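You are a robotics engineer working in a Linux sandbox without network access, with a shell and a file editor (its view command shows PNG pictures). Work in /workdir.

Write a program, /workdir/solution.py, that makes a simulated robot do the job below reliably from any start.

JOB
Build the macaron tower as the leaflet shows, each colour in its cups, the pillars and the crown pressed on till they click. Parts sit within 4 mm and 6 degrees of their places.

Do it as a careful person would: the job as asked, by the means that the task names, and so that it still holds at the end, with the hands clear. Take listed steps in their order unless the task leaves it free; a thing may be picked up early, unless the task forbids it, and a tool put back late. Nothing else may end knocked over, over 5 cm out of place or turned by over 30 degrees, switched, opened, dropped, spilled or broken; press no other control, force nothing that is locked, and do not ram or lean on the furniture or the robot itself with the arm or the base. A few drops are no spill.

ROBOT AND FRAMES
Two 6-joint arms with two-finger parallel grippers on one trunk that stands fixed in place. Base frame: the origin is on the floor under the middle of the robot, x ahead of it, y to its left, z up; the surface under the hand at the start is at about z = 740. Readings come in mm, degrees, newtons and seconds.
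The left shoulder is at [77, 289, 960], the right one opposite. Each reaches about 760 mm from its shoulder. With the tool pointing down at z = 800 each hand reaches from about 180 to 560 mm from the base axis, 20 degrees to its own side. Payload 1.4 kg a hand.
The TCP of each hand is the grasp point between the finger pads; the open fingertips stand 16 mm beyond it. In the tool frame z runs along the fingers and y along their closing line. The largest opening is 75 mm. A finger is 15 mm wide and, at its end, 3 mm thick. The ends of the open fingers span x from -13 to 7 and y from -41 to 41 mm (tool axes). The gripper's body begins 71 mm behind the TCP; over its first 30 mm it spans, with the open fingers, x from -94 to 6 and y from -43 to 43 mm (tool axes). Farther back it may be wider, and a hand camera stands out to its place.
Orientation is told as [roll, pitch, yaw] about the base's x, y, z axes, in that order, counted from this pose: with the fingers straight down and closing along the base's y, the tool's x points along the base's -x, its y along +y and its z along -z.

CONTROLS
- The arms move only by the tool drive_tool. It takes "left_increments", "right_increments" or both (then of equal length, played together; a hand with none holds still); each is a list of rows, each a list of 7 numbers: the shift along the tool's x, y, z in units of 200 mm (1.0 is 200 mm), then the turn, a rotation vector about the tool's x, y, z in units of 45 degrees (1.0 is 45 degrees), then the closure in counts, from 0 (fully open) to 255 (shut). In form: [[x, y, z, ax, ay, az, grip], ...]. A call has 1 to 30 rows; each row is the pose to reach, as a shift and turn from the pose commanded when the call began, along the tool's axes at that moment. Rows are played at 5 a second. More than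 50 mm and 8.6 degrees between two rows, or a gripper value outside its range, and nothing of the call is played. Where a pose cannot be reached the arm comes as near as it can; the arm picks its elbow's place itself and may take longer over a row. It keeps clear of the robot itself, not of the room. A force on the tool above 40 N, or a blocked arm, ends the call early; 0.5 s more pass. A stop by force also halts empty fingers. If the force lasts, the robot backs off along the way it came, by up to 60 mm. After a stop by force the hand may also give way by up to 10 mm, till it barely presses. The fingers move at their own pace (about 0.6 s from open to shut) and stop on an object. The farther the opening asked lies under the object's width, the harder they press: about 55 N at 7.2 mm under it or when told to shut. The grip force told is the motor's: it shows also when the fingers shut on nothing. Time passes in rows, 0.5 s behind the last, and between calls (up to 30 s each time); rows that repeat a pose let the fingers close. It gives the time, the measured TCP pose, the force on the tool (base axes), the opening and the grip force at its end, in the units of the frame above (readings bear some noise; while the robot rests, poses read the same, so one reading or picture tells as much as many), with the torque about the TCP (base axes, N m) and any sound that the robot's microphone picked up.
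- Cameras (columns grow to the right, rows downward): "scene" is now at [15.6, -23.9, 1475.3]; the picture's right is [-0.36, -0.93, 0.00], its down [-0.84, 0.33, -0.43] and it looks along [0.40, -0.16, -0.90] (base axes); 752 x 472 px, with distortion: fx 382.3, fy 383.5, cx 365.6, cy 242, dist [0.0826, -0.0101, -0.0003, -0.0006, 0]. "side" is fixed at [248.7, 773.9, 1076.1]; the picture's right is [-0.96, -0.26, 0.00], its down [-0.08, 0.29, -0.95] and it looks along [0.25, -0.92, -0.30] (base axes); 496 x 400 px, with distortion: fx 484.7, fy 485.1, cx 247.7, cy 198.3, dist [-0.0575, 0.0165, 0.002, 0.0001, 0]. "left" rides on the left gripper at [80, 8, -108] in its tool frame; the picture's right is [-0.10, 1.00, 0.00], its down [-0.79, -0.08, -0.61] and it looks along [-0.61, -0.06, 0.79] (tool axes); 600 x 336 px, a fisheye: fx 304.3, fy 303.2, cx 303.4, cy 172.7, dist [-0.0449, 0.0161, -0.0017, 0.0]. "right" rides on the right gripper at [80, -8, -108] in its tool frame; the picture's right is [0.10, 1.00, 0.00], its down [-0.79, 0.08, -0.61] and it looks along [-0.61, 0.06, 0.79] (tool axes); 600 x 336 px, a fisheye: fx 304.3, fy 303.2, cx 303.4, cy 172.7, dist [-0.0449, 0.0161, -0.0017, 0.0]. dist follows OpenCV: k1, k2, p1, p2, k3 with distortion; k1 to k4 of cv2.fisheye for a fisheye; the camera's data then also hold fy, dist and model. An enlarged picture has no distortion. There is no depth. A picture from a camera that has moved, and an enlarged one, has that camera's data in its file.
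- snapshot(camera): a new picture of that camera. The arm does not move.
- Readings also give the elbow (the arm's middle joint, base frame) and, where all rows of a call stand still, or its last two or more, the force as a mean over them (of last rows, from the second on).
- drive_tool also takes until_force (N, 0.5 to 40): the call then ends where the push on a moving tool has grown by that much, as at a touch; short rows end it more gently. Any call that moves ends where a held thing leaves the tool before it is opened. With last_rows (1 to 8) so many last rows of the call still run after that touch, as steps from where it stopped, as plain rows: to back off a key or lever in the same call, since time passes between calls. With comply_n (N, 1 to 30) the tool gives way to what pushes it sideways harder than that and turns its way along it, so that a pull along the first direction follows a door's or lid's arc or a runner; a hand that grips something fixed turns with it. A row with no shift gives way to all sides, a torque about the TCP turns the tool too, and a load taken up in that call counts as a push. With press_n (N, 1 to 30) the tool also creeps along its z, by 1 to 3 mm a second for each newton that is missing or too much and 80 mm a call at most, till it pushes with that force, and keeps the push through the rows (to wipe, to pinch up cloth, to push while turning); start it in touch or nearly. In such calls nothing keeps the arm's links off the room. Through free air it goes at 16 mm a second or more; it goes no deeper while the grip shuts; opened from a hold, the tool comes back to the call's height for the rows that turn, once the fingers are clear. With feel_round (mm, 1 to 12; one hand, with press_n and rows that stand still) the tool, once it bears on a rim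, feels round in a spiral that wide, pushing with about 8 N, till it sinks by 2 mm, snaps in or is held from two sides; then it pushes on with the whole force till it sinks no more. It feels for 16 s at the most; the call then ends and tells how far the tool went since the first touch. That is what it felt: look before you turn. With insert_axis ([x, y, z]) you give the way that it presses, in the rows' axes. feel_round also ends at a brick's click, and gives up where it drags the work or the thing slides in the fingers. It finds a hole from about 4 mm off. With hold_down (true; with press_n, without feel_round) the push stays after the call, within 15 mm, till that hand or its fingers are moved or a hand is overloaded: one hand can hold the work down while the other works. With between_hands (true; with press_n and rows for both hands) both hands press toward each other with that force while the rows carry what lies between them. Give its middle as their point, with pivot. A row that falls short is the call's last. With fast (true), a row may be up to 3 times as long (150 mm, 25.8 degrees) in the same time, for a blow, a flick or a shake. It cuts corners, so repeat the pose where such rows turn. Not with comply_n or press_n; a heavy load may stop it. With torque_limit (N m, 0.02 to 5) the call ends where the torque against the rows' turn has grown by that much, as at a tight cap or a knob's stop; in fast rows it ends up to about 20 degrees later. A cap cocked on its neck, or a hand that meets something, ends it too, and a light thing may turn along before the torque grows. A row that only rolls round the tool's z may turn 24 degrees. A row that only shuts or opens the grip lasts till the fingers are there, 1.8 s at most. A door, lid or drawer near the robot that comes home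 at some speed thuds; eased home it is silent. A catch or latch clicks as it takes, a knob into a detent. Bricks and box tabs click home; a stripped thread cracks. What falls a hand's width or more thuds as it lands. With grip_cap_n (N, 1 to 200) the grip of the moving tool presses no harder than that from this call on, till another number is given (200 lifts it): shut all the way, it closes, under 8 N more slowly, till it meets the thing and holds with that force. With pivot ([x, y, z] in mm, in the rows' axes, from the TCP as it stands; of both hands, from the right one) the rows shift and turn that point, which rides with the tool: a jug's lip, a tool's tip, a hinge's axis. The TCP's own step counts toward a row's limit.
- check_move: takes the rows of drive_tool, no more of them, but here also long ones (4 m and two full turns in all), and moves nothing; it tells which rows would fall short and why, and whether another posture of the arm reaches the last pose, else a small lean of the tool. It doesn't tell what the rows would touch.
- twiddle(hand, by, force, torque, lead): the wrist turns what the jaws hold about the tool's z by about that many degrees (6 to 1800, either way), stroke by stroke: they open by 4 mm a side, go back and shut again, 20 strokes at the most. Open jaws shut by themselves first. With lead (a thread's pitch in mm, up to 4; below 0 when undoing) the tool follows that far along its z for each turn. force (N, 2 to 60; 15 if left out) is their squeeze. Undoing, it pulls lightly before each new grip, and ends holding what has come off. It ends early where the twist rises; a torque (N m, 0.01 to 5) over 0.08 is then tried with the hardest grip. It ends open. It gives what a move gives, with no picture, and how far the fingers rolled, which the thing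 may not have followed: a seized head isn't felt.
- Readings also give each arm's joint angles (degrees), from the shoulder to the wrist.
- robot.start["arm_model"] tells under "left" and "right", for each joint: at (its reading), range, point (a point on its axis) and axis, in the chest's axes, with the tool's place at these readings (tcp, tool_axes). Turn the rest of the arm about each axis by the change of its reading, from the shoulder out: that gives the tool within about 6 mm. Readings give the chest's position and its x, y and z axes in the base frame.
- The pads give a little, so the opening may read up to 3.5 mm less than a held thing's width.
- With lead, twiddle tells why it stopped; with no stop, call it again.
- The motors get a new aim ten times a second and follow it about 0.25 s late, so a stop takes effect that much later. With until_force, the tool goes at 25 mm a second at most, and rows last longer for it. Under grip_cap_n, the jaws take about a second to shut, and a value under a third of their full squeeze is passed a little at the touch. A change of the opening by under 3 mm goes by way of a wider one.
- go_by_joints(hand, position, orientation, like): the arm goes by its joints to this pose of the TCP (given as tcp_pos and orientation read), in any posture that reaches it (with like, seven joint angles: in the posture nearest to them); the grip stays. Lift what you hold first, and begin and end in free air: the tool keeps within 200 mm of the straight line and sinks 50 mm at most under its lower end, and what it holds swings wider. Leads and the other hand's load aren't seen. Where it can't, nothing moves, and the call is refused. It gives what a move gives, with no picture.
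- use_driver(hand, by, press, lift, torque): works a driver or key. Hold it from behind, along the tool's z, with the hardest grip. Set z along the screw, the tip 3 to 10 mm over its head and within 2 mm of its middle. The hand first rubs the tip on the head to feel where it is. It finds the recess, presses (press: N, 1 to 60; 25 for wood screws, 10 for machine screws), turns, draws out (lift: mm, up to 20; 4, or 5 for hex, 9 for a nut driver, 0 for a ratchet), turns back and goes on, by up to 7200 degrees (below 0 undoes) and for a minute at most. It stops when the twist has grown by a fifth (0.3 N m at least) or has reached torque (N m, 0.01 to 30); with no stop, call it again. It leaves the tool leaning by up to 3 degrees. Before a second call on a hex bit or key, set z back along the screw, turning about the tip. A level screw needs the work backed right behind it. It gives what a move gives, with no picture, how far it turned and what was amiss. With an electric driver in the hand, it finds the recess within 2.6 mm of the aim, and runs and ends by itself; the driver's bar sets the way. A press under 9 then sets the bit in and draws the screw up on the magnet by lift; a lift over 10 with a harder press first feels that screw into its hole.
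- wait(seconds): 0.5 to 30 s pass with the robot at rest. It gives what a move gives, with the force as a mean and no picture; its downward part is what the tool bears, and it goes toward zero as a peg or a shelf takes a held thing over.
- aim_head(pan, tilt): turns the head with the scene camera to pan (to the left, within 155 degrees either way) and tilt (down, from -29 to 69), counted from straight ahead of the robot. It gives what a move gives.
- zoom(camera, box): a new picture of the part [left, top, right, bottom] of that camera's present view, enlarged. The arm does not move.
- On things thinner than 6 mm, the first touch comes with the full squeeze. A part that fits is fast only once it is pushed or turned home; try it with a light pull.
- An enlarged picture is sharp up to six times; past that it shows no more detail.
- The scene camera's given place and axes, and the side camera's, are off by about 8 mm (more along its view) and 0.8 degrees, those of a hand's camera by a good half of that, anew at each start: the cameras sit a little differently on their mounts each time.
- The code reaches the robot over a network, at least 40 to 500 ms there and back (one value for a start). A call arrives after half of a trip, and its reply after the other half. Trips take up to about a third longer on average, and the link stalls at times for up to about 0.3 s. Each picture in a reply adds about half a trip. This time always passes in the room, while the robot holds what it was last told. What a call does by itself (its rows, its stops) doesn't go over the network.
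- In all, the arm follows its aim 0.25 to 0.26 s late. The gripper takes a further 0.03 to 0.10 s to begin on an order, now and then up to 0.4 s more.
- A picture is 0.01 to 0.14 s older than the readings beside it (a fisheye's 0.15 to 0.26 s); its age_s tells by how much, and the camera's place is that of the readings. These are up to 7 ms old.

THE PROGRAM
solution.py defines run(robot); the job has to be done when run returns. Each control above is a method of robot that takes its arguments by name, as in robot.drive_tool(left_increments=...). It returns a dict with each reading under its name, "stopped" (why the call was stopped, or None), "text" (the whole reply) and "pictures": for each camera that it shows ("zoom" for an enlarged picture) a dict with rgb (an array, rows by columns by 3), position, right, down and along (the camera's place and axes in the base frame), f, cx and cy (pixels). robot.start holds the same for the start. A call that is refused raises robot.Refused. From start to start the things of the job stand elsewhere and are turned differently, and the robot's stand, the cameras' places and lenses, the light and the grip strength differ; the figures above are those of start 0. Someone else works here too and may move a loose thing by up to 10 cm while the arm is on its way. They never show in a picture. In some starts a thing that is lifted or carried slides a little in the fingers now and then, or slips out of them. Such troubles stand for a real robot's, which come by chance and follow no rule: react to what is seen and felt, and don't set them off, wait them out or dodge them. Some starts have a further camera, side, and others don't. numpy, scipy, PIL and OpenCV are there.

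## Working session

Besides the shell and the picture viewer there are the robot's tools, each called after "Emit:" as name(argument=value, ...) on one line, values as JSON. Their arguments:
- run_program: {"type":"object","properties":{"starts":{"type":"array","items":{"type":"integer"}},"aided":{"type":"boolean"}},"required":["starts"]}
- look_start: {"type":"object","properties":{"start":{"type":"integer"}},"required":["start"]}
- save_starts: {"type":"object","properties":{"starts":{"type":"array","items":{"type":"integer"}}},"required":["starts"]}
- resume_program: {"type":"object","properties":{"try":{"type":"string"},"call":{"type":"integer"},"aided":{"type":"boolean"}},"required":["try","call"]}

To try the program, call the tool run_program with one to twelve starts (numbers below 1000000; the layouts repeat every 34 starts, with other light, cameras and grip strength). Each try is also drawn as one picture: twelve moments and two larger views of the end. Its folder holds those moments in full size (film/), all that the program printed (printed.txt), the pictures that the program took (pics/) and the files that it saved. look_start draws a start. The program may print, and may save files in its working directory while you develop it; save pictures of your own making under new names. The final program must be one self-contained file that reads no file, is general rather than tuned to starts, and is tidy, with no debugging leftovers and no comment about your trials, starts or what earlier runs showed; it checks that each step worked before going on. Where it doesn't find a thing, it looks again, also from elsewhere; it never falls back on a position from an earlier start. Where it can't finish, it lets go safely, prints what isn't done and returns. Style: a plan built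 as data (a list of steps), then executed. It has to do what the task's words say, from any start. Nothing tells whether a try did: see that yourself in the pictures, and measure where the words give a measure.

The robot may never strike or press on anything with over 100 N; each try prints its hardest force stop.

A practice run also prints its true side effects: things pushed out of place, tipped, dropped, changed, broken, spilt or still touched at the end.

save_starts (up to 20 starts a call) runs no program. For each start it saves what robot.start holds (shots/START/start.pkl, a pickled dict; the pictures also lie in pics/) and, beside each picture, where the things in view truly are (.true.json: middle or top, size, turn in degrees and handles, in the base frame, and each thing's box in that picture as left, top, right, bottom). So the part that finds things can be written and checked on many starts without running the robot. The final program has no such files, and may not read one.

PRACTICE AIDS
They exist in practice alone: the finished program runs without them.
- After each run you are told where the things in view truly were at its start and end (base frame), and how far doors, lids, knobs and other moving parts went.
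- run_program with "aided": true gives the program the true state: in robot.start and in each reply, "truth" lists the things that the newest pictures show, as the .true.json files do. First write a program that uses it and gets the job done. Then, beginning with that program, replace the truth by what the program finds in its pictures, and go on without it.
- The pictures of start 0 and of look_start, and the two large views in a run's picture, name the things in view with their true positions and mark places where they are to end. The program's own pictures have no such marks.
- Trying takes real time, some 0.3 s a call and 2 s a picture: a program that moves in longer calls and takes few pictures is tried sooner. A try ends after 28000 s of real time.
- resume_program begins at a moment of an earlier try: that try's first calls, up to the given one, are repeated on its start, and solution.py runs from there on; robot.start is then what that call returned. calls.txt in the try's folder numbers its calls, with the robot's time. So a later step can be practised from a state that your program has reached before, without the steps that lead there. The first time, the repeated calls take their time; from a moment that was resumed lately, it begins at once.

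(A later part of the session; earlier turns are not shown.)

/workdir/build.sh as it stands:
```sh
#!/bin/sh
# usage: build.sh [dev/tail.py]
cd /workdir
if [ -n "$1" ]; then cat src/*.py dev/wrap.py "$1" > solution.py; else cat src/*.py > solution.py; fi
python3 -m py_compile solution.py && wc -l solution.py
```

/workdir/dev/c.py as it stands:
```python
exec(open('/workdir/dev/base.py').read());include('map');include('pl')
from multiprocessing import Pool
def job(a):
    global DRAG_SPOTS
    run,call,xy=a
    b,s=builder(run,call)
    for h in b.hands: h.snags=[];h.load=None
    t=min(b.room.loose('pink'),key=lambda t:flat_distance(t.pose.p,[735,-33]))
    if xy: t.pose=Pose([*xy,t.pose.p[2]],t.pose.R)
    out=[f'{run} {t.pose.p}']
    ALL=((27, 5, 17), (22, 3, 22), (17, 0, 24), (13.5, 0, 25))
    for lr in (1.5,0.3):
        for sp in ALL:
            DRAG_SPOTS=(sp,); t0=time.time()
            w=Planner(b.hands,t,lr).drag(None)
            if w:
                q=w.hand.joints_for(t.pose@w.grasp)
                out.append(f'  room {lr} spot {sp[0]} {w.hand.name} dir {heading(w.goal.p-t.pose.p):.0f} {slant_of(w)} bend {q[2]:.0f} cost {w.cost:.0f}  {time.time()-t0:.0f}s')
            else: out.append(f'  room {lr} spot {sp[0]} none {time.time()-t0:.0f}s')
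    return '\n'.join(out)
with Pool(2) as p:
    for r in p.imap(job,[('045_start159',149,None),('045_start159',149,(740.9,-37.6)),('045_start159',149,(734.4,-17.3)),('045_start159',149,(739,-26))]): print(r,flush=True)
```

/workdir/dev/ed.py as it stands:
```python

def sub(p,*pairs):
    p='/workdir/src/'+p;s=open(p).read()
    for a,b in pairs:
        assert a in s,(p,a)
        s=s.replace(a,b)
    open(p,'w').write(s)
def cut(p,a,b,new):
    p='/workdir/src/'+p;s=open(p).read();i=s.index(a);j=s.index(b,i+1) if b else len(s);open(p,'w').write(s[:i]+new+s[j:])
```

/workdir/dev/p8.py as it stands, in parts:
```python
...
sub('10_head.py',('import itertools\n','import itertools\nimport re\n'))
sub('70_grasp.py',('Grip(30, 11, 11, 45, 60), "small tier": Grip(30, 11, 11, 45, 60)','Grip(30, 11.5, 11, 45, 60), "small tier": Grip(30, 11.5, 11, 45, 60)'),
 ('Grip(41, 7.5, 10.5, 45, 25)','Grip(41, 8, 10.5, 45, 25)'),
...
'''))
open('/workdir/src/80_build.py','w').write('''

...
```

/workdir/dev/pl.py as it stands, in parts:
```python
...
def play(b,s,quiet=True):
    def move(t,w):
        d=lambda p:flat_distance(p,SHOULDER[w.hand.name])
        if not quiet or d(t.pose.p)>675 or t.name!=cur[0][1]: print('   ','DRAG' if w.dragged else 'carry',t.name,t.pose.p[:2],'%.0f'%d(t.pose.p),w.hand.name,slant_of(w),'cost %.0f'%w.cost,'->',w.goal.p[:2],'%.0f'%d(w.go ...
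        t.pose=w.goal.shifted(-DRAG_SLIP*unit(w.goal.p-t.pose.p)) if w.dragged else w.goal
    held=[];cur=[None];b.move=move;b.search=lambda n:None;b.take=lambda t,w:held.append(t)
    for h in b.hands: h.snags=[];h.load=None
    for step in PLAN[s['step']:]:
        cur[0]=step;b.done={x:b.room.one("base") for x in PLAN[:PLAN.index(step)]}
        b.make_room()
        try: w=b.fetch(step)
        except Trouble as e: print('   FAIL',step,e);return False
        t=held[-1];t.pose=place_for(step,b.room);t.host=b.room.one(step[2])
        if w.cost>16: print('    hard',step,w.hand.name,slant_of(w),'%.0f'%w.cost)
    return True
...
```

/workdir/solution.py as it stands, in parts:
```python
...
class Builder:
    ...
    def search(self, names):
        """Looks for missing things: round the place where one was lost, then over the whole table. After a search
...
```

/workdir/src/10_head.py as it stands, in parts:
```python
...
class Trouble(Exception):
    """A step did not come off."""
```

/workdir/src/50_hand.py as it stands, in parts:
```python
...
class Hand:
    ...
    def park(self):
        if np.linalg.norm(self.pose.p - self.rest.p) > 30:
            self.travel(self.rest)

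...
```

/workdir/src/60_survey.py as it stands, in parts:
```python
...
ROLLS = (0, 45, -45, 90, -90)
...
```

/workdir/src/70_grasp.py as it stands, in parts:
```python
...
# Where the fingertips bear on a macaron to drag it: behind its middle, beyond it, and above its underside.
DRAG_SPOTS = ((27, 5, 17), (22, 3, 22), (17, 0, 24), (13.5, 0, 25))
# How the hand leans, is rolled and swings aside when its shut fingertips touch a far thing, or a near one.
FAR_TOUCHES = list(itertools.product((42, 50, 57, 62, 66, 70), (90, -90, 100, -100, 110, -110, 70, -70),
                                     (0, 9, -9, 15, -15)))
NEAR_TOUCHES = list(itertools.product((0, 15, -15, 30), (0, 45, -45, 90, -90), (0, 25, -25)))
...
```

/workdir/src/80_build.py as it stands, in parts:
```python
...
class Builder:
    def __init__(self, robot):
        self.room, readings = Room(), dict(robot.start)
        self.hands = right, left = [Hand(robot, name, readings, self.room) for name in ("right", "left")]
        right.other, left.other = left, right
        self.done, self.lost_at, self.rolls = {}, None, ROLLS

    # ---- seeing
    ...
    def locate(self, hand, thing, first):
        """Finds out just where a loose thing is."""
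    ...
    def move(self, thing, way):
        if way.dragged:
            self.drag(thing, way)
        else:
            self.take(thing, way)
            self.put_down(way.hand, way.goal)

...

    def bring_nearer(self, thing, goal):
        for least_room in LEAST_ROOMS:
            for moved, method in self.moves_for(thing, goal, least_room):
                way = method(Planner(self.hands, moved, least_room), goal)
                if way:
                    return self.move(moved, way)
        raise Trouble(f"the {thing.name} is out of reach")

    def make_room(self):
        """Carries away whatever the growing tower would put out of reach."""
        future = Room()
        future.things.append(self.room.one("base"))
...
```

```bash
cd /workdir; grep -n -A9 "^def builder" dev/map.py; sed -n '/^\[149\] STEP/,/^\[22[0-9]\]/p' runs/045_start159/notes.txt | grep -v -E "jaw|settled" | cut -c1-170; sed -i "s/('045_start159',149,None),.*\]): print/('045_start159',175,(734.3,-33.7)),('045_start159',175,(740.9,-37.6)),('045_start159',175,(734.4,-17.3)),('045_start159',175,(739,-26))]): print/" dev/c.py; time timeout 400 python3 dev/c.py | cut -c1-190
```

```text
4:def builder(run,call=None):
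5-    S=pickle.load(open(f"/workdir/runs/{run}/states.pkl","rb"));s=S.get(min(S) if call==0 else call or max(S)) or dict(pickle.load(open(f"/workdir/runs/{run}/views.pkl","rb"))[call],step=S[max(c for c in S if c<=call)]["step"]);b=Builder(FakeRobot(dict(s['readings'])));load_state(b,s);return b,s
6-def plan_view(b,k=.62):
7-    im=np.full((int(720*k),int(1270*k),3),255,'u1');u=lambda p:(int((470-p[1])*k),int((870-p[0])*k));r=b.room
8-    sq=np.array([(1,1),(1,-1),(-1,-1),(-1,1)])
9-    for P,half,c in((r.table,r.table_half,(220,190,160)),(r.tray,TRAY_HALF,(200,210,210))): cv2.fillPoly(im,[np.array([u(p) for p in P.at(np.c_[sq*half,np.zeros(4)])])],c)
10-    cv2.fillPoly(im,[np.array([u(p) for p in r.leaflet.at(np.c_[sq*[LEAFLET_DEPTH/2,LEAFLET_HALF_WIDTH]+[LEAFLET_DEPTH/2,0],np.zeros(4)])])],(150,150,150))
11-    for h in SIDE:
12-        for R in(690,740): cv2.circle(im,u(SHOULDER[h]),int(R*k),(0,0,255) if h=='left' else (255,0,0),1)
13-    for t in sorted(r.things,key=lambda t:t.pose.p[2]):
[149] STEP 4 ('fill', 'pink', 'base', 240) t 314.3
[149]  take green [637.2  62.4 742.4] left lean 38 cost 10.1 -> [383.  -8. 744.]
[152]   located green [ 5.5 -4.6 -1.2 -0.4]
[154]   touch [-3.5  1.  -5.3  0.3  0.7 -0.1] F [-7.7  2.7  1.9]
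[156]   touch [-4.4  0.2 -6.8  0.4  1.  -0.2] F [-3.4  1.5  1.6]
[162]   touch [-2.7  0.6 -4.3  0.5  0.6  0.1] F [-2.2  1.1  0.5]
[164]   held w 39.6 off [ 3.  -1.8  4.5]
[167]   load [-1.1  0.   0.5  0.1  2.9 -0.3]
[169]   touch [ 1.  -0.4  2.6 -0.3 -0.1  0.2] F [-1.   0.9  3.2]
[171]  DRAG pink [734.3 -33.7 738.5] right lean 66 cost 19.3 -> [727.   -6.7 738.5]
[175]   located pink [ 4.  -3.  -1.4  0.3]
[179]   touch [ 2.2  1.7  6.4  0.3 -0.9 -0.2] F [-7.  -3.3  3.7]
[180]   touch [ 2.7 -0.9  5.2  0.2 -1.  -0.1] F [-4.  -4.   2.6]
[185]   located pink [  6.7 -16.4   0.5  -0.2]
[185]   dragged to [740.9 -37.6 737.7]
[185]  DRAG pink [740.9 -37.6 737.7] right lean 66 cost 88.7 -> [737.2  -9.9 737.7]
[188]   located pink [-0.7  0.1 -1.  -0.3]
[193]   touch [ 4.  -0.3  7.4  0.7 -1.2 -0.2] F [-2.2 -1.4  3.2]
[194]   touch [ 3.4 -2.   5.2  0.4 -1.  -0.2] F [-2.1 -3.3  2.1]
[199]   located pink [  2.1 -14.2  -0.9   0.5]
[199]   dragged to [740.2 -35.9 735.7]
[199]  DRAG pink [740.2 -35.9 735.7] right lean 66 cost 77.2 -> [740.2  -7.9 735.7]
[202]   located pink [ 0.5 -1.8  1.5 -0.2]
[206]   touch [ 3.1  0.   7.2  0.3 -1.1 -0. ] F [-2.6 -1.   2.1]
[207]   touch [ 3.5 -1.5  7.   0.2 -1.4 -0.3] F [-2.1 -2.3  1.3]
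[209]   located pink [-6.3  4.4  0.5  0. ]
[209]   dragged to [734.4 -17.3 737.7]
[209]  DRAG pink [734.4 -17.3 737.7] left lean 70 cost 19.8 -> [723.7   8.6 737.7]
[215]   located pink [ 7.7 -5.9 -1.8  0.2]
[216]   SHORT [ -9.4   5.7 -38.5]
[217]   SHORT [ 6.7 -3.1 25.9]
[219]   SHORT [ -3.9   0.7 -15.5]
[220]   SHORT [ 6.1 -3.8 23.1]
045_start159 [734. -34. 739.]
  room 1.5 spot 27 none 7s
  room 1.5 spot 22 none 8s
  room 1.5 spot 17 right dir 98 lean 62 tilt -60 bend 45 cost 19  6s
  room 1.5 spot 13.5 right dir 105 lean 66 tilt -64 bend 46 cost 19  5s
  room 0.3 spot 27 none 7s
  room 0.3 spot 22 right dir 98 lean 66 tilt -64 bend 47 cost 44  5s
  room 0.3 spot 17 right dir 120 lean 62 tilt -56 bend 42 cost 101  2s
  room 0.3 spot 13.5 right dir 127 lean 62 tilt -56 bend 41 cost 59  2s
045_start159 [741. -38. 739.]
  room 1.5 spot 27 none 7s
  room 1.5 spot 22 none 7s
  room 1.5 spot 17 none 8s
  room 1.5 spot 13.5 none 9s
  room 0.3 spot 27 none 7s
  room 0.3 spot 22 none 7s
  room 0.3 spot 17 right dir 98 lean 66 tilt -64 bend 44 cost 99  5s
  room 0.3 spot 13.5 right dir 98 lean 62 tilt -56 bend 43 cost 51  6s
045_start159 [734. -17. 739.]
  room 1.5 spot 27 none 7s
  room 1.5 spot 22 left dir 75 lean 70 tilt 62 bend 27 cost 23  8s
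  room 1.5 spot 17 left dir 98 lean 70 tilt 70 bend 29 cost 15  7s
  room 1.5 spot 13.5 left dir 113 lean 70 tilt 70 bend 28 cost 17  4s
  room 0.3 spot 27 none 7s
  room 0.3 spot 22 right dir 98 lean 66 tilt -64 bend 42 cost 88  6s
  room 0.3 spot 17 right dir 113 lean 62 tilt -56 bend 38 cost 102  4s
  room 0.3 spot 13.5 right dir 120 lean 62 tilt -56 bend 37 cost 70  3s
045_start159 [739. -26. 739.]
  room 1.5 spot 27 none 6s
  room 1.5 spot 22 none 7s
  room 1.5 spot 17 none 8s
  room 1.5 spot 13.5 none 9s
  room 0.3 spot 27 none 6s
  room 0.3 spot 22 none 7s
  room 0.3 spot 17 right dir 98 lean 66 tilt -64 bend 42 cost 70  6s
  room 0.3 spot 13.5 right dir 105 lean 62 tilt -56 bend 39 cost 80  5s
real	1m51.493s
user	3m18.607s
sys	0m0.120s
```

```bash
cd /workdir/dev; cat > x.py <<'E'
from ed import *
sub('70_grasp.py',("DRAG_SPOTS = ((27, 5, 17), (22, 3, 22), (17, 0, 24), (13.5, 0, 25))","DRAG_SPOTS = ((27, 5, 17), (22, 3, 22), (17, 0, 24))"),
("""FAR_TOUCHES = list(itertools.product((42, 50, 57, 62, 66, 70), (90, -90, 100, -100, 110, -110, 70, -70),
                                     (0, 9, -9, 15, -15)))""","""FAR_TOUCHES = list(itertools.product((42, 50, 57, 62, 66), (90, -90, 100, -100, 110, -110, 70, -70),
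                                     (0, 9, -9, 15, -15)))"""))
sub('80_build.py',("""        self.done, self.lost_at, self.rolls = {}, None, ROLLS
""","""        self.done, self.lost_at, self.rolls, self.onlookers = {}, None, ROLLS, itertools.cycle(self.hands)
"""),
("""    def bring_nearer(self, thing, goal):
        for least_room""","""    def bring_nearer(self, thing, goal):
        \"\"\"Makes one move that helps. Where there is none, the hands take turns to measure the thing's place anew.\"\"\"
        for least_room"""),
("""                    return self.move(moved, way)
        raise Trouble(f"the {thing.name} is out of reach")
""","""                    return self.move(moved, way)
        hand = next(self.onlookers)
        hand.other.park()
        self.locate(hand, thing, None)
        raise Trouble(f"the {thing.name} is out of reach")
"""))
E
python3 x.py; cd ..; sed -i 's/b.search=lambda n:None;/b.search=lambda n:None;b.locate=lambda *a:None;Hand.park=lambda h:None;/' dev/pl.py
(timeout 420 python3 dev/pl.py 037_start21:0 045_start159:175 045_start153:0 > /tmp/p1.txt 2>&1 &  timeout 420 python3 dev/pl.py 037_start29:0 045_start160:0 045_start147:0 > /tmp/p2.txt 2>&1; wait); cat /tmp/p1.txt /tmp/p2.txt | grep -v -E "carry|hard" | cut -c1-120
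```

```text
037_start21:0
    DRAG brown [725. -11.] 735 left lean 66 tilt 66 cost 14 -> [708.  11.] 710
    DRAG brown [716.   1.] 721 left lean 62 tilt 62 cost 8 -> [699.  23.] 696
    DRAG brown [706.  14.] 706 left lean 57 tilt 57 cost 3 -> [689.  36.] 682
    DRAG brown [696.  27.] 692 left lean 50 tilt -50 cost 2 -> [692.  54.] 679
    25 s
045_start159:175
    DRAG pink [734. -34.] 725 right lean 62 tilt -60 cost 19 -> [731.  -6.] 732
    DRAG pink [732. -18.] 729 right lean 62 tilt -60 cost 19 -> [729.  10.] 737
    DRAG pink [730.  -2.] 735 left lean 66 tilt 66 cost 9 -> [708.  15.] 708
    DRAG pink [717.   8.] 719 left lean 62 tilt 60 cost 22 -> [700.  30.] 695
    DRAG pink [708.  20.] 705 left lean 57 tilt 57 cost 2 -> [704.  48.] 691
    DRAG pink [706.  36.] 697 left lean 57 tilt 57 cost 2 -> [702.  64.] 684
    DRAG pink [703.  52.] 690 left lean 57 tilt 57 cost 2 -> [700.  80.] 677
    DRAG pink [701.  68.] 682 left lean 50 tilt 50 cost 2 -> [698.  96.] 670
    DRAG yellow [735. 116.] 700 left lean 50 tilt 49 cost 9 -> [711. 130.] 673
    DRAG yellow [721. 124.] 684 left lean 50 tilt 50 cost 5 -> [697. 138.] 657
    48 s
045_start153:0
    DRAG pink [728. -55.] 712 right lean 57 tilt -57 cost 12 -> [708. -35.] 700
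    DRAG pink [717. -44.] 705 right lean 57 tilt -52 cost 17 -> [706. -18.] 705
    DRAG pink [711. -29.] 705 right lean 50 tilt -50 cost 6 -> [707.  -1.] 713
    DRAG pink [709. -13.] 720 left lean 62 tilt -56 cost 8 -> [705.  15.] 705
    DRAG pink [707.   3.] 712 left lean 57 tilt 52 cost 8 -> [703.  31.] 697
    DRAG pink [704.  19.] 703 left lean 50 tilt 50 cost 5 -> [704.  47.] 692
    DRAG pink [704.  35.] 697 left lean 50 tilt 50 cost 4 -> [704.  63.] 687
    DRAG pink [704.  51.] 691 left lean 50 tilt -50 cost 4 -> [701.  79.] 678
    DRAG yellow [728. 136.] 688 left lean 57 tilt -57 cost 1 -> [702. 147.] 660
    DRAG small tier [ 668. -661.] 707 right lean 42 tilt 42 cost 3 -> [ 626. -630.] 655
    33 s
037_start29:0
    DRAG pink [770. 289.] 710 left lean 57 tilt 52 cost 17 -> [742. 289.] 682
    DRAG pink [754. 289.] 694 left lean 50 tilt 50 cost 4 -> [730. 289.] 670
    DRAG green [776. 139.] 734 left lean 66 tilt 59 cost 11 -> [750. 150.] 707
    DRAG green [761. 145.] 718 left lean 62 tilt 62 cost 8 -> [736. 156.] 691
    DRAG green [747. 151.] 703 left lean 57 tilt -57 cost 2 -> [732. 170.] 685
    DRAG green [739. 161.] 694 left lean 50 tilt -50 cost 2 -> [739. 189.] 688
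    DRAG green [739. 177.] 690 left lean 50 tilt 50 cost 2 -> [739. 205.] 686
    DRAG green [739. 193.] 688 left lean 50 tilt 50 cost 1 -> [739. 221.] 684
    30 s
045_start160:0
    DRAG pink [736.  56.] 718 left lean 57 tilt 57 cost 9 -> [732.  84.] 706
    DRAG pink [734.  72.] 711 left lean 57 tilt 52 cost 16 -> [730. 100.] 699
    DRAG pink [732.  88.] 704 left lean 50 tilt 50 cost 9 -> [728. 116.] 693
    DRAG pink [729. 104.] 698 left lean 50 tilt -50 cost 5 -> [729. 132.] 690
    DRAG pink [729. 120.] 693 left lean 50 tilt 50 cost 4 -> [729. 148.] 687
    DRAG pink [729. 136.] 689 left lean 50 tilt -50 cost 3 -> [729. 164.] 683
    DRAG pink [729. 152.] 686 left lean 50 tilt -50 cost 2 -> [729. 180.] 680
    DRAG pink [729. 168.] 682 left lean 50 tilt -50 cost 2 -> [729. 196.] 678
    DRAG pink [729. 184.] 679 left lean 50 tilt -50 cost 2 -> [729. 212.] 675
    DRAG pink [729. 200.] 677 left lean 50 tilt -50 cost 2 -> [726. 224.] 671
    28 s
045_start147:0
    DRAG green [750. 122.] 712 left lean 57 tilt -57 cost 2 -> [746. 149.] 702
    DRAG green [748. 138.] 707 left lean 57 tilt -57 cost 2 -> [744. 165.] 697
    DRAG brown [774. 190.] 722 left lean 62 tilt -62 cost 9 -> [746. 194.] 694
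    DRAG brown [758. 192.] 706 left lean 57 tilt 57 cost 3 -> [735. 210.] 682
    DRAG brown [745. 202.] 692 left lean 50 tilt 50 cost 2 -> [745. 230.] 689
    DRAG brown [745. 218.] 690 left lean 50 tilt 50 cost 2 -> [745. 246.] 687
    DRAG small tier [ 733. -615.] 743 right lean 50 tilt 50 cost 4 -> [ 688. -589.] 692
    DRAG small tier [ 699. -595.] 703 right lean 42 tilt 42 cost 3 -> [ 654. -569.] 652
    38 s
```

```bash
cd /workdir; python3 - <<'E'
import re
p='src/70_grasp.py'; s=open(p).read()
old="""FAR_TOUCHES = list(itertools.product((42, 50, 57, 62, 66), (90, -90, 100, -100, 110, -110, 70, -70),
                                     (0, 9, -9, 15, -15)))"""
print(old in s)
E
./build.sh; awk 'length>120{print FILENAME": "FNR}' solution.py; python3 -m pyflakes solution.py 2>&1 | head; python3 - <<'E'
import re,ast,collections
s=open('/workdir/solution.py').read()
words=collections.Counter(re.findall(r'[A-Za-z_]\w*',s))
t=ast.parse(s); names=set()
for n in ast.walk(t):
    if isinstance(n,(ast.FunctionDef,ast.ClassDef)): names.add(n.name)
    if isinstance(n,ast.Name) and isinstance(n.ctx,ast.Store): names.add(n.id)
    if isinstance(n,ast.Attribute) and isinstance(n.ctx,ast.Store): names.add(n.attr)
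    if isinstance(n,ast.alias): names.add(n.asname or n.name)
print('used once:',[n for n in names if words[n]<2])
print([l for l in s.split('\n') if re.search(r'\bopen\(|pickle|truth|print\(|\btrial|start \d',l)])
E
cp solution.py bak/solution_047.py; cp -r src bak/src_12; ls runs | grep -E "start(18|19|20)[0-9]$"
```

```text
True
2178 solution.py
python3.13: No module named pyflakes
used once: ['__matmul__', 'run']
['        print("The hands could not be taken back to their rest.")', '        print("The tower is built.")', '        print(f"Stopped, since {trouble}. Not done:", "; ".join(" ".join(map(str, step)) for step in builder.to_do))']
```

Emit:
run_program(starts=[189,190,191,192,193,195,196,198,199,200,202,203])

```text
start 189: the program ran to its end; ended at 974 s after 491 calls; force stops 0; side effects: none; picture: runs/047_start189/film.png
truly, at the start (base frame, mm): tower base middle [410.0, -205.0, 762.0], turned -90.0 degrees; large tier middle [345.0, -607.0, 751.0], turned 66.0 degrees; small tier middle [612.0, -622.0, 751.0], turned 141.0 degrees; pink display macaron middle [260.0, -113.0, 753.0], turned -125.0 degrees; yellow display macaron middle [243.0, -35.0, 753.0], turned 150.0 degrees; pink display macaron middle [328.0, 227.0, 755.0], turned 159.0 degrees; yellow display macaron middle [545.0, 91.0, 757.0], turned -93.0 degrees; pink display macaron middle [497.0, -58.0, 753.0], turned -97.0 degrees; yellow display macaron middle [301.0, 158.0, 757.0], turned -92.0 degrees; green display macaron middle [378.0, 51.0, 757.0], turned -1.0 degrees; brown display macaron middle [543.0, 17.0, 757.0], turned -173.0 degrees; green display macaron middle [702.0, 126.0, 753.0], turned -10.0 degrees; brown display macaron middle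 [635.0, 72.0, 755.0], turned -56.0 degrees; purple display macaron middle [462.0, 61.0, 757.0], turned 96.0 degrees; purple display macaron middle [426.0, 293.0, 753.0], turned 8.0 degrees; purple display macaron middle [578.0, 266.0, 753.0], turned -63.0 degrees
truly, at the end (base frame, mm): tower base middle [410.0, -205.0, 762.0], turned -90.0 degrees; large tier middle [410.0, -205.0, 833.0], turned 90.0 degrees; small tier middle [410.0, -206.0, 891.0], turned 150.0 degrees; pink display macaron middle [410.0, -273.0, 771.0], turned -167.0 degrees; yellow display macaron middle [469.0, -239.0, 771.0], turned 106.0 degrees; pink display macaron middle [352.0, -172.0, 771.0], turned 95.0 degrees; yellow display macaron middle [351.0, -239.0, 771.0], turned -127.0 degrees; pink display macaron middle [469.0, -171.0, 771.0], turned 159.0 degrees; yellow display macaron middle [410.0, -137.0, 771.0], turned -15.0 degrees; green display macaron middle [446.0, -242.0, 840.0], turned 1.0 degrees; brown display macaron middle [447.0, -169.0, 840.0], turned 128.0 degrees; green display macaron middle [373.0, -168.0, 840.0], turned -28.0 degrees; brown display macaron middle [373.0, -242.0, 840.0], turned -147.0 degrees; purple display macaron middle [431.0, -243.0, 898.0], turned 37.0 degrees; purple display macaron middle [431.0, -169.0, 898.0], turned 11.0 degrees; purple display macaron middle [367.0, -206.0, 898.0], turned -105.0 degrees
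The tower is built.

start 190: the program ran to its end; ended at 1112 s after 519 calls; force stops 0; side effects: none; picture: runs/047_start190/film.png
truly, at the start (base frame, mm): tower base middle [360.0, -205.0, 762.0], turned -90.0 degrees; large tier middle [291.0, -522.0, 751.0], turned -85.0 degrees; small tier middle [553.0, -595.0, 751.0], turned -150.0 degrees; pink display macaron middle [257.0, 90.0, 757.0], turned -6.0 degrees; yellow display macaron middle [327.0, 168.0, 757.0], turned -125.0 degrees; pink display macaron middle [450.0, 157.0, 757.0], turned -53.0 degrees; yellow display macaron middle [622.0, 1.0, 753.0], turned -172.0 degrees; pink display macaron middle [628.0, 71.0, 753.0], turned -64.0 degrees; yellow display macaron middle [316.0, -61.0, 753.0], turned -157.0 degrees; green display macaron middle [326.0, 260.0, 753.0], turned 152.0 degrees; brown display macaron middle [607.0, 202.0, 753.0], turned 164.0 degrees; green display macaron middle [397.0, -55.0, 753.0], turned 122.0 degrees; brown display macaron middle [529.0, 15.0, 757.0], turned -27.0 degrees; purple display macaron middle [227.0, 273.0, 753.0], turned 40.0 degrees; purple display macaron middle [226.0, -172.0, 753.0], turned -89.0 degrees; purple display macaron middle [614.0, 134.0, 753.0], turned 92.0 degrees
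truly, at the end (base frame, mm): tower base middle [360.0, -205.0, 762.0], turned -90.0 degrees; large tier middle [360.0, -205.0, 833.0], turned 0.0 degrees; small tier middle [360.0, -205.0, 891.0], turned -90.0 degrees; pink display macaron middle [360.0, -273.0, 771.0], turned -65.0 degrees; yellow display macaron middle [360.0, -137.0, 771.0], turned -170.0 degrees; pink display macaron middle [419.0, -171.0, 771.0], turned -83.0 degrees; yellow display macaron middle [301.0, -239.0, 771.0], turned 173.0 degrees; pink display macaron middle [301.0, -171.0, 771.0], turned -99.0 degrees; yellow display macaron middle [419.0, -239.0, 771.0], turned 173.0 degrees; green display macaron middle [323.0, -169.0, 840.0], turned 120.0 degrees; brown display macaron middle [323.0, -242.0, 840.0], turned 104.0 degrees; green display macaron middle [397.0, -243.0, 840.0], turned 92.0 degrees; brown display macaron middle [397.0, -169.0, 840.0], turned -30.0 degrees; purple display macaron middle [381.0, -243.0, 898.0], turned -49.0 degrees; purple display macaron middle [382.0, -169.0, 898.0], turned -90.0 degrees; purple display macaron middle [317.0, -205.0, 898.0], turned 14.0 degrees
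The tower is built.

start 191: the program ran to its end; ended at 1126 s after 601 calls; force stops 0; side effects: none; picture: runs/047_start191/film.png
truly, at the start (base frame, mm): tower base middle [430.0, -259.0, 762.0], turned -89.0 degrees; large tier middle [407.0, -661.0, 751.0], turned -170.0 degrees; small tier middle [623.0, -664.0, 751.0], turned -146.0 degrees; pink display macaron middle [367.0, 108.0, 757.0], turned 145.0 degrees; yellow display macaron middle [495.0, 221.0, 753.0], turned 114.0 degrees; pink display macaron middle [569.0, 197.0, 753.0], turned 109.0 degrees; yellow display macaron middle [351.0, -22.0, 757.0], turned -90.0 degrees; pink display macaron middle [353.0, 39.0, 757.0], turned -112.0 degrees; yellow display macaron middle [617.0, 110.0, 757.0], turned 3.0 degrees; green display macaron middle [285.0, 135.0, 755.0], turned 168.0 degrees; brown display macaron middle [730.0, -18.0, 753.0], turned -100.0 degrees; green display macaron middle [729.0, 153.0, 753.0], turned -125.0 degrees; brown display macaron middle [435.0, 115.0, 757.0], turned -106.0 degrees; purple display macaron middle [320.0, -92.0, 753.0], turned 62.0 degrees; purple display macaron middle [521.0, 49.0, 757.0], turned -157.0 degrees; purple display macaron middle [463.0, -112.0, 753.0], turned 174.0 degrees
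truly, at the end (base frame, mm): tower base middle [430.0, -259.0, 762.0], turned -89.0 degrees; large tier middle [430.0, -259.0, 833.0], turned 0.0 degrees; small tier middle [430.0, -259.0, 891.0], turned -89.0 degrees; pink display macaron middle [488.0, -224.0, 771.0], turned -155.0 degrees; yellow display macaron middle [429.0, -191.0, 771.0], turned 69.0 degrees; pink display macaron middle [371.0, -226.0, 771.0], turned 67.0 degrees; yellow display macaron middle [490.0, -292.0, 771.0], turned -44.0 degrees; pink display macaron middle [431.0, -327.0, 771.0], turned -141.0 degrees; yellow display macaron middle [372.0, -294.0, 771.0], turned -41.0 degrees; green display macaron middle [467.0, -296.0, 840.0], turned 170.0 degrees; brown display macaron middle [394.0, -296.0, 840.0], turned -165.0 degrees; green display macaron middle [394.0, -222.0, 840.0], turned 141.0 degrees; brown display macaron middle [467.0, -222.0, 840.0], turned -148.0 degrees; purple display macaron middle [451.0, -222.0, 898.0], turned 80.0 degrees; purple display macaron middle [387.0, -260.0, 898.0], turned 173.0 degrees; purple display macaron middle [452.0, -296.0, 898.0], turned 99.0 degrees
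The tower is built.

start 192: the program ran to its end; ended at 884 s after 468 calls; force stops 0; side effects: none; picture: runs/047_start192/film.png
truly, at the start (base frame, mm): tower base middle [415.0, -213.0, 762.0], turned -92.0 degrees; large tier middle [331.0, -511.0, 751.0], turned -172.0 degrees; small tier middle [586.0, -613.0, 751.0], turned 120.0 degrees; pink display macaron middle [308.0, 7.0, 757.0], turned -70.0 degrees; yellow display macaron middle [583.0, 36.0, 757.0], turned 2.0 degrees; pink display macaron middle [306.0, 249.0, 753.0], turned -176.0 degrees; yellow display macaron middle [319.0, -66.0, 753.0], turned 120.0 degrees; pink display macaron middle [405.0, 147.0, 757.0], turned 149.0 degrees; yellow display macaron middle [675.0, 22.0, 753.0], turned -15.0 degrees; green display macaron middle [677.0, 230.0, 753.0], turned 19.0 degrees; brown display macaron middle [479.0, -69.0, 753.0], turned -72.0 degrees; green display macaron middle [654.0, 162.0, 753.0], turned 117.0 degrees; brown display macaron middle [270.0, -152.0, 753.0], turned 160.0 degrees; purple display macaron middle [307.0, 133.0, 757.0], turned 3.0 degrees; purple display macaron middle [376.0, 6.0, 757.0], turned -64.0 degrees; purple display macaron middle [248.0, -74.0, 753.0], turned 134.0 degrees
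truly, at the end (base frame, mm): tower base middle [415.0, -213.0, 762.0], turned -92.0 degrees; large tier middle [415.0, -213.0, 833.0], turned -92.0 degrees; small tier middle [415.0, -213.0, 891.0], turned -92.0 degrees; pink display macaron middle [412.0, -282.0, 771.0], turned -80.0 degrees; yellow display macaron middle [418.0, -146.0, 771.0], turned -14.0 degrees; pink display macaron middle [357.0, -178.0, 771.0], turned 153.0 degrees; yellow display macaron middle [473.0, -249.0, 771.0], turned 73.0 degrees; pink display macaron middle [476.0, -181.0, 771.0], turned 118.0 degrees; yellow display macaron middle [356.0, -245.0, 771.0], turned -148.0 degrees; green display macaron middle [380.0, -176.0, 840.0], turned -112.0 degrees; brown display macaron middle [453.0, -178.0, 840.0], turned -166.0 degrees; green display macaron middle [451.0, -251.0, 840.0], turned 36.0 degrees; brown display macaron middle [378.0, -249.0, 840.0], turned 131.0 degrees; purple display macaron middle [372.0, -212.0, 898.0], turned 46.0 degrees; purple display macaron middle [438.0, -177.0, 898.0], turned -65.0 degrees; purple display macaron middle [435.0, -251.0, 899.0], turned -2.0 degrees
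The tower is built.

start 193: the program ran to its end; ended at 939 s after 228 calls; force stops 0; side effects: none; picture: runs/047_start193/film.png
truly, at the start (base frame, mm): tower base middle [375.0, -214.0, 762.0], turned 172.0 degrees; large tier middle [401.0, -583.0, 751.0], turned -91.0 degrees; small tier middle [587.0, -649.0, 751.0], turned -173.0 degrees; pink display macaron middle [547.0, -131.0, 753.0], turned -134.0 degrees; yellow display macaron middle [484.0, 134.0, 757.0], turned -169.0 degrees; pink display macaron middle [593.0, 211.0, 753.0], turned 48.0 degrees; yellow display macaron middle [355.0, 60.0, 757.0], turned -153.0 degrees; pink display macaron middle [734.0, -33.0, 753.0], turned -38.0 degrees; yellow display macaron middle [734.0, 116.0, 753.0], turned -123.0 degrees; green display macaron middle [634.0, 63.0, 757.0], turned 16.0 degrees; brown display macaron middle [550.0, 124.0, 757.0], turned -18.0 degrees; green display macaron middle [634.0, 133.0, 757.0], turned -95.0 degrees; brown display macaron middle [310.0, 202.0, 753.0], turned 14.0 degrees; purple display macaron middle [400.0, 200.0, 753.0], turned -96.0 degrees; purple display macaron middle [503.0, -38.0, 757.0], turned -33.0 degrees; purple display macaron middle [534.0, -237.0, 753.0], turned -14.0 degrees
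truly, at the end (base frame, mm): tower base middle [375.0, -214.0, 762.0], turned 172.0 degrees; large tier middle [401.0, -583.0, 751.0], turned -91.0 degrees; small tier middle [587.0, -649.0, 751.0], turned -173.0 degrees; pink display macaron middle [400.0, -278.0, 771.0], turned -68.0 degrees; yellow display macaron middle [350.0, -151.0, 771.0], turned 152.0 degrees; pink display macaron middle [417.0, -162.0, 771.0], turned 7.0 degrees; yellow display macaron middle [442.0, -223.0, 771.0], turned 168.0 degrees; pink display macaron middle [735.0, -17.0, 753.0], turned -39.0 degrees; yellow display macaron middle [734.0, 116.0, 753.0], turned -123.0 degrees; green display macaron middle [407.0, -4.0, 757.0], turned -1.0 degrees; brown display macaron middle [550.0, 124.0, 757.0], turned -18.0 degrees; green display macaron middle [634.0, 133.0, 757.0], turned -95.0 degrees; brown display macaron middle [310.0, 202.0, 753.0], turned 14.0 degrees; purple display macaron middle [400.0, 200.0, 753.0], turned -96.0 degrees; purple display macaron middle [503.0, -38.0, 757.0], turned -33.0 degrees; purple display macaron middle [534.0, -237.0, 753.0], turned -14.0 degrees
Stopped, since the pink is out of reach. Not done: fill pink base 240; fill yellow base 300; press long pillar base; stack large tier long pillar; fill green large tier 45; fill brown large tier 135; fill green large tier 225; fill brown large tier 315; press short pillar large tier; stack small tier short pillar; fill purple small tier 30; fill purple small tier 150; fill purple small tier 270; press crown small tier; fill blue crown 0

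start 195: the program ran to its end; ended at 1056 s after 514 calls; force stops 0; side effects: none; picture: runs/047_start195/film.png
truly, at the start (base frame, mm): tower base middle [368.0, -268.0, 762.0], turned -11.0 degrees; large tier middle [353.0, -639.0, 751.0], turned -83.0 degrees; small tier middle [559.0, -690.0, 751.0], turned 6.0 degrees; pink display macaron middle [400.0, 182.0, 753.0], turned -45.0 degrees; yellow display macaron middle [357.0, -16.0, 757.0], turned 6.0 degrees; pink display macaron middle [439.0, -81.0, 757.0], turned 37.0 degrees; yellow display macaron middle [302.0, -94.0, 757.0], turned 41.0 degrees; pink display macaron middle [635.0, 69.0, 755.0], turned 69.0 degrees; yellow display macaron middle [675.0, -5.0, 753.0], turned 69.0 degrees; green display macaron middle [635.0, -100.0, 755.0], turned -90.0 degrees; brown display macaron middle [474.0, 152.0, 753.0], turned -55.0 degrees; green display macaron middle [505.0, -95.0, 757.0], turned 6.0 degrees; brown display macaron middle [281.0, 161.0, 753.0], turned 109.0 degrees; purple display macaron middle [279.0, -15.0, 757.0], turned -2.0 degrees; purple display macaron middle [304.0, 65.0, 757.0], turned -26.0 degrees; purple display macaron middle [609.0, 172.0, 753.0], turned -85.0 degrees
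truly, at the end (base frame, mm): tower base middle [368.0, -268.0, 762.0], turned -11.0 degrees; large tier middle [368.0, -268.0, 833.0], turned -72.0 degrees; small tier middle [368.0, -268.0, 891.0], turned 48.0 degrees; pink display macaron middle [414.0, -217.0, 771.0], turned -85.0 degrees; yellow display macaron middle [347.0, -204.0, 771.0], turned -36.0 degrees; pink display macaron middle [390.0, -332.0, 771.0], turned -50.0 degrees; yellow display macaron middle [435.0, -282.0, 771.0], turned 29.0 degrees; pink display macaron middle [302.0, -255.0, 771.0], turned -5.0 degrees; yellow display macaron middle [324.0, -319.0, 771.0], turned 23.0 degrees; green display macaron middle [322.0, -245.0, 840.0], turned -87.0 degrees; brown display macaron middle [392.0, -222.0, 840.0], turned -83.0 degrees; green display macaron middle [415.0, -292.0, 840.0], turned -8.0 degrees; brown display macaron middle [345.0, -315.0, 840.0], turned 171.0 degrees; purple display macaron middle [400.0, -296.0, 898.0], turned -88.0 degrees; purple display macaron middle [377.0, -226.0, 898.0], turned -54.0 degrees; purple display macaron middle [327.0, -282.0, 898.0], turned -157.0 degrees
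The tower is built.

start 196: the program ran to its end; ended at 1215 s after 537 calls; force stops 0; side effects: none; picture: runs/047_start196/film.png
truly, at the start (base frame, mm): tower base middle [410.0, -255.0, 762.0], turned -90.0 degrees; large tier middle [382.0, -584.0, 751.0], turned 126.0 degrees; small tier middle [629.0, -663.0, 751.0], turned 42.0 degrees; pink display macaron middle [235.0, -14.0, 755.0], turned -84.0 degrees; yellow display macaron middle [367.0, 48.0, 757.0], turned 2.0 degrees; pink display macaron middle [593.0, -41.0, 758.0], turned 48.0 degrees; yellow display macaron middle [434.0, -18.0, 757.0], turned -76.0 degrees; pink display macaron middle [482.0, -112.0, 753.0], turned -179.0 degrees; yellow display macaron middle [514.0, -35.0, 757.0], turned -147.0 degrees; green display macaron middle [504.0, 108.0, 757.0], turned 174.0 degrees; brown display macaron middle [337.0, 121.0, 757.0], turned 97.0 degrees; green display macaron middle [398.0, 199.0, 753.0], turned -57.0 degrees; brown display macaron middle [659.0, 138.0, 753.0], turned -49.0 degrees; purple display macaron middle [276.0, 232.0, 753.0], turned 41.0 degrees; purple display macaron middle [496.0, 207.0, 753.0], turned 84.0 degrees; purple display macaron middle [323.0, -103.0, 753.0], turned 72.0 degrees
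truly, at the end (base frame, mm): tower base middle [410.0, -255.0, 762.0], turned -90.0 degrees; large tier middle [410.0, -255.0, 833.0], turned -180.0 degrees; small tier middle [410.0, -255.0, 891.0], turned 150.0 degrees; pink display macaron middle [351.0, -221.0, 771.0], turned -51.0 degrees; yellow display macaron middle [350.0, -289.0, 771.0], turned -70.0 degrees; pink display macaron middle [469.0, -221.0, 771.0], turned 79.0 degrees; yellow display macaron middle [410.0, -187.0, 771.0], turned -121.0 degrees; pink display macaron middle [410.0, -323.0, 771.0], turned 124.0 degrees; yellow display macaron middle [469.0, -289.0, 771.0], turned 125.0 degrees; green display macaron middle [373.0, -219.0, 840.0], turned 115.0 degrees; brown display macaron middle [446.0, -218.0, 840.0], turned 24.0 degrees; green display macaron middle [447.0, -292.0, 840.0], turned -133.0 degrees; brown display macaron middle [373.0, -292.0, 840.0], turned -92.0 degrees; purple display macaron middle [431.0, -218.0, 898.0], turned 1.0 degrees; purple display macaron middle [367.0, -255.0, 898.0], turned 24.0 degrees; purple display macaron middle [432.0, -292.0, 898.0], turned -62.0 degrees
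The tower is built.

start 198: the program ran to its end; ended at 959 s after 505 calls; force stops 0; side effects: none; picture: runs/047_start198/film.png
truly, at the start (base frame, mm): tower base middle [410.0, -205.0, 762.0], turned -90.0 degrees; large tier middle [368.0, -556.0, 751.0], turned -67.0 degrees; small tier middle [587.0, -602.0, 751.0], turned 73.0 degrees; pink display macaron middle [289.0, 267.0, 753.0], turned 148.0 degrees; yellow display macaron middle [457.0, 29.0, 757.0], turned 3.0 degrees; pink display macaron middle [376.0, 37.0, 757.0], turned -163.0 degrees; yellow display macaron middle [235.0, 25.0, 755.0], turned -37.0 degrees; pink display macaron middle [448.0, 250.0, 753.0], turned -7.0 degrees; yellow display macaron middle [590.0, 127.0, 757.0], turned 83.0 degrees; green display macaron middle [234.0, 120.0, 755.0], turned -84.0 degrees; brown display macaron middle [551.0, 17.0, 757.0], turned 92.0 degrees; green display macaron middle [358.0, 290.0, 753.0], turned -171.0 degrees; brown display macaron middle [572.0, 228.0, 754.0], turned -104.0 degrees; purple display macaron middle [301.0, 125.0, 757.0], turned 111.0 degrees; purple display macaron middle [327.0, -69.0, 753.0], turned -177.0 degrees; purple display macaron middle [692.0, 75.0, 753.0], turned 52.0 degrees
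truly, at the end (base frame, mm): tower base middle [410.0, -205.0, 762.0], turned -90.0 degrees; large tier middle [410.0, -205.0, 833.0], turned 0.0 degrees; small tier middle [410.0, -205.0, 891.0], turned 150.0 degrees; pink display macaron middle [469.0, -171.0, 771.0], turned 60.0 degrees; yellow display macaron middle [468.0, -240.0, 771.0], turned 79.0 degrees; pink display macaron middle [409.0, -273.0, 771.0], turned 121.0 degrees; yellow display macaron middle [410.0, -137.0, 771.0], turned -4.0 degrees; pink display macaron middle [351.0, -171.0, 771.0], turned -53.0 degrees; yellow display macaron middle [351.0, -239.0, 771.0], turned -24.0 degrees; green display macaron middle [447.0, -242.0, 840.0], turned -80.0 degrees; brown display macaron middle [446.0, -169.0, 840.0], turned 93.0 degrees; green display macaron middle [373.0, -169.0, 840.0], turned 130.0 degrees; brown display macaron middle [373.0, -243.0, 840.0], turned -90.0 degrees; purple display macaron middle [431.0, -168.0, 898.0], turned 82.0 degrees; purple display macaron middle [431.0, -243.0, 898.0], turned 67.0 degrees; purple display macaron middle [367.0, -205.0, 898.0], turned -23.0 degrees
The tower is built.

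start 199: the program ran to its end; ended at 1458 s after 668 calls; force stops 0; side effects: none; picture: runs/047_start199/film.png
truly, at the start (base frame, mm): tower base middle [521.0, -111.0, 762.0], turned -90.0 degrees; large tier middle [444.0, -404.0, 751.0], turned -84.0 degrees; small tier middle [673.0, -507.0, 751.0], turned 144.0 degrees; pink display macaron middle [368.0, 363.0, 753.0], turned 81.0 degrees; yellow display macaron middle [371.0, -206.0, 753.0], turned -85.0 degrees; pink display macaron middle [552.0, 27.0, 753.0], turned 85.0 degrees; yellow display macaron middle [493.0, 348.0, 753.0], turned 35.0 degrees; pink display macaron middle [775.0, 287.0, 753.0], turned 139.0 degrees; yellow display macaron middle [648.0, 179.0, 757.0], turned 60.0 degrees; green display macaron middle [781.0, 139.0, 753.0], turned -77.0 degrees; brown display macaron middle [380.0, -10.0, 753.0], turned -80.0 degrees; green display macaron middle [392.0, 196.0, 757.0], turned -34.0 degrees; brown display macaron middle [572.0, 159.0, 757.0], turned -14.0 degrees; purple display macaron middle [474.0, 32.0, 753.0], turned -112.0 degrees; purple display macaron middle [663.0, 284.0, 757.0], turned -157.0 degrees; purple display macaron middle [466.0, 177.0, 757.0], turned 70.0 degrees
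truly, at the end (base frame, mm): tower base middle [521.0, -111.0, 762.0], turned -90.0 degrees; large tier middle [521.0, -111.0, 833.0], turned 90.0 degrees; small tier middle [521.0, -111.0, 891.0], turned 150.0 degrees; pink display macaron middle [581.0, -77.0, 771.0], turned -100.0 degrees; yellow display macaron middle [580.0, -145.0, 771.0], turned -86.0 degrees; pink display macaron middle [522.0, -179.0, 771.0], turned 83.0 degrees; yellow display macaron middle [462.0, -144.0, 771.0], turned 20.0 degrees; pink display macaron middle [463.0, -77.0, 771.0], turned 78.0 degrees; yellow display macaron middle [521.0, -43.0, 771.0], turned 28.0 degrees; green display macaron middle [484.0, -75.0, 840.0], turned -63.0 degrees; brown display macaron middle [558.0, -75.0, 840.0], turned -97.0 degrees; green display macaron middle [558.0, -148.0, 840.0], turned -157.0 degrees; brown display macaron middle [484.0, -148.0, 840.0], turned -180.0 degrees; purple display macaron middle [542.0, -148.0, 898.0], turned -145.0 degrees; purple display macaron middle [478.0, -111.0, 898.0], turned 139.0 degrees; purple display macaron middle [542.0, -74.0, 898.0], turned -22.0 degrees
The tower is built.

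start 200: the program ran to its end; ended at 1155 s after 530 calls; force stops 0; side effects: none; picture: runs/047_start200/film.png
truly, at the start (base frame, mm): tower base middle [424.0, -217.0, 762.0], turned -93.0 degrees; large tier middle [331.0, -602.0, 751.0], turned -5.0 degrees; small tier middle [551.0, -647.0, 751.0], turned 98.0 degrees; pink display macaron middle [258.0, -139.0, 753.0], turned -58.0 degrees; yellow display macaron middle [313.0, 151.0, 757.0], turned -90.0 degrees; pink display macaron middle [475.0, 243.0, 753.0], turned 85.0 degrees; yellow display macaron middle [496.0, -65.0, 753.0], turned -147.0 degrees; pink display macaron middle [426.0, 51.0, 757.0], turned 108.0 degrees; yellow display macaron middle [529.0, 165.0, 757.0], turned -77.0 degrees; green display macaron middle [285.0, 276.0, 753.0], turned -176.0 degrees; brown display macaron middle [442.0, 120.0, 757.0], turned -24.0 degrees; green display macaron middle [674.0, 31.0, 753.0], turned -15.0 degrees; brown display macaron middle [635.0, 137.0, 755.0], turned -133.0 degrees; purple display macaron middle [422.0, -57.0, 753.0], turned 25.0 degrees; purple display macaron middle [376.0, 228.0, 754.0], turned -76.0 degrees; purple display macaron middle [281.0, -52.0, 753.0], turned 100.0 degrees
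truly, at the end (base frame, mm): tower base middle [424.0, -217.0, 762.0], turned -93.0 degrees; large tier middle [424.0, -218.0, 833.0], turned 87.0 degrees; small tier middle [424.0, -218.0, 891.0], turned 148.0 degrees; pink display macaron middle [420.0, -285.0, 771.0], turned -108.0 degrees; yellow display macaron middle [427.0, -150.0, 771.0], turned 130.0 degrees; pink display macaron middle [367.0, -181.0, 771.0], turned 31.0 degrees; yellow display macaron middle [481.0, -255.0, 771.0], turned 117.0 degrees; pink display macaron middle [484.0, -186.0, 771.0], turned -16.0 degrees; yellow display macaron middle [363.0, -249.0, 771.0], turned -95.0 degrees; green display macaron middle [458.0, -256.0, 840.0], turned 90.0 degrees; brown display macaron middle [463.0, -183.0, 840.0], turned -56.0 degrees; green display macaron middle [389.0, -179.0, 840.0], turned -16.0 degrees; brown display macaron middle [385.0, -252.0, 840.0], turned 146.0 degrees; purple display macaron middle [444.0, -256.0, 898.0], turned -34.0 degrees; purple display macaron middle [381.0, -216.0, 898.0], turned -80.0 degrees; purple display macaron middle [447.0, -181.0, 898.0], turned 143.0 degrees
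The tower is built.

start 202: the program ran to its end; ended at 1092 s after 579 calls; force stops 0; side effects: none; picture: runs/047_start202/film.png
truly, at the start (base frame, mm): tower base middle [464.0, -147.0, 762.0], turned -87.0 degrees; large tier middle [384.0, -522.0, 751.0], turned -80.0 degrees; small tier middle [680.0, -552.0, 751.0], turned 176.0 degrees; pink display macaron middle [453.0, 169.0, 757.0], turned 54.0 degrees; yellow display macaron middle [729.0, 82.0, 753.0], turned -45.0 degrees; pink display macaron middle [324.0, 304.0, 753.0], turned -142.0 degrees; yellow display macaron middle [612.0, 103.0, 757.0], turned -168.0 degrees; pink display macaron middle [284.0, 164.0, 755.0], turned -100.0 degrees; yellow display macaron middle [462.0, 313.0, 753.0], turned -174.0 degrees; green display macaron middle [317.0, -14.0, 753.0], turned -13.0 degrees; brown display macaron middle [651.0, 306.0, 753.0], turned 148.0 degrees; green display macaron middle [619.0, 212.0, 757.0], turned -90.0 degrees; brown display macaron middle [713.0, 184.0, 753.0], turned 21.0 degrees; purple display macaron middle [457.0, 76.0, 757.0], turned -70.0 degrees; purple display macaron middle [470.0, 1.0, 753.0], turned -165.0 degrees; purple display macaron middle [328.0, 82.0, 757.0], turned -33.0 degrees
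truly, at the end (base frame, mm): tower base middle [465.0, -147.0, 762.0], turned -87.0 degrees; large tier middle [465.0, -147.0, 833.0], turned 3.0 degrees; small tier middle [465.0, -147.0, 891.0], turned 153.0 degrees; pink display macaron middle [404.0, -116.0, 771.0], turned 12.0 degrees; yellow display macaron middle [407.0, -184.0, 771.0], turned -77.0 degrees; pink display macaron middle [522.0, -110.0, 771.0], turned 71.0 degrees; yellow display macaron middle [461.0, -79.0, 771.0], turned 148.0 degrees; pink display macaron middle [466.0, -216.0, 772.0], turned 99.0 degrees; yellow display macaron middle [525.0, -178.0, 771.0], turned 159.0 degrees; green display macaron middle [503.0, -182.0, 840.0], turned -99.0 degrees; brown display macaron middle [499.0, -108.0, 840.0], turned 164.0 degrees; green display macaron middle [426.0, -112.0, 840.0], turned -90.0 degrees; brown display macaron middle [430.0, -185.0, 840.0], turned -33.0 degrees; purple display macaron middle [484.0, -110.0, 898.0], turned -97.0 degrees; purple display macaron middle [488.0, -184.0, 898.0], turned -177.0 degrees; purple display macaron middle [422.0, -149.0, 898.0], turned -119.0 degrees
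The tower is built.

start 203: the program ran to its end; ended at 1230 s after 608 calls; force stops 0; side effects: none; picture: runs/047_start203/film.png
truly, at the start (base frame, mm): tower base middle [460.0, -300.0, 762.0], turned 4.0 degrees; large tier middle [377.0, -645.0, 751.0], turned -178.0 degrees; small tier middle [607.0, -668.0, 751.0], turned 18.0 degrees; pink display macaron middle [483.0, -37.0, 757.0], turned -152.0 degrees; yellow display macaron middle [695.0, -40.0, 753.0], turned -118.0 degrees; pink display macaron middle [616.0, -25.0, 757.0], turned -97.0 degrees; yellow display macaron middle [285.0, 36.0, 755.0], turned 79.0 degrees; pink display macaron middle [438.0, -146.0, 753.0], turned -151.0 degrees; yellow display macaron middle [455.0, 211.0, 753.0], turned -121.0 degrees; green display macaron middle [378.0, 44.0, 757.0], turned 124.0 degrees; brown display macaron middle [329.0, -25.0, 757.0], turned -90.0 degrees; green display macaron middle [710.0, 86.0, 753.0], turned 77.0 degrees; brown display macaron middle [489.0, 34.0, 757.0], turned -147.0 degrees; purple display macaron middle [388.0, 118.0, 757.0], turned 84.0 degrees; purple display macaron middle [727.0, 209.0, 753.0], turned -21.0 degrees; purple display macaron middle [347.0, -111.0, 753.0], turned 147.0 degrees
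truly, at the end (base frame, mm): tower base middle [460.0, -300.0, 762.0], turned 4.0 degrees; large tier middle [460.0, -300.0, 833.0], turned -116.0 degrees; small tier middle [460.0, -300.0, 891.0], turned 124.0 degrees; pink display macaron middle [527.0, -295.0, 771.0], turned 122.0 degrees; yellow display macaron middle [392.0, -305.0, 771.0], turned -175.0 degrees; pink display macaron middle [421.0, -244.0, 771.0], turned -93.0 degrees; yellow display macaron middle [498.0, -357.0, 771.0], turned 41.0 degrees; pink display macaron middle [430.0, -361.0, 771.0], turned 169.0 degrees; yellow display macaron middle [489.0, -239.0, 771.0], turned 168.0 degrees; green display macaron middle [477.0, -349.0, 840.0], turned 41.0 degrees; brown display macaron middle [508.0, -283.0, 840.0], turned -100.0 degrees; green display macaron middle [443.0, -251.0, 840.0], turned 37.0 degrees; brown display macaron middle [410.0, -317.0, 840.0], turned -173.0 degrees; purple display macaron middle [495.0, -276.0, 898.0], turned 15.0 degrees; purple display macaron middle [421.0, -282.0, 898.0], turned -108.0 degrees; purple display macaron middle [463.0, -343.0, 898.0], turned -149.0 degrees
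The tower is built.
```

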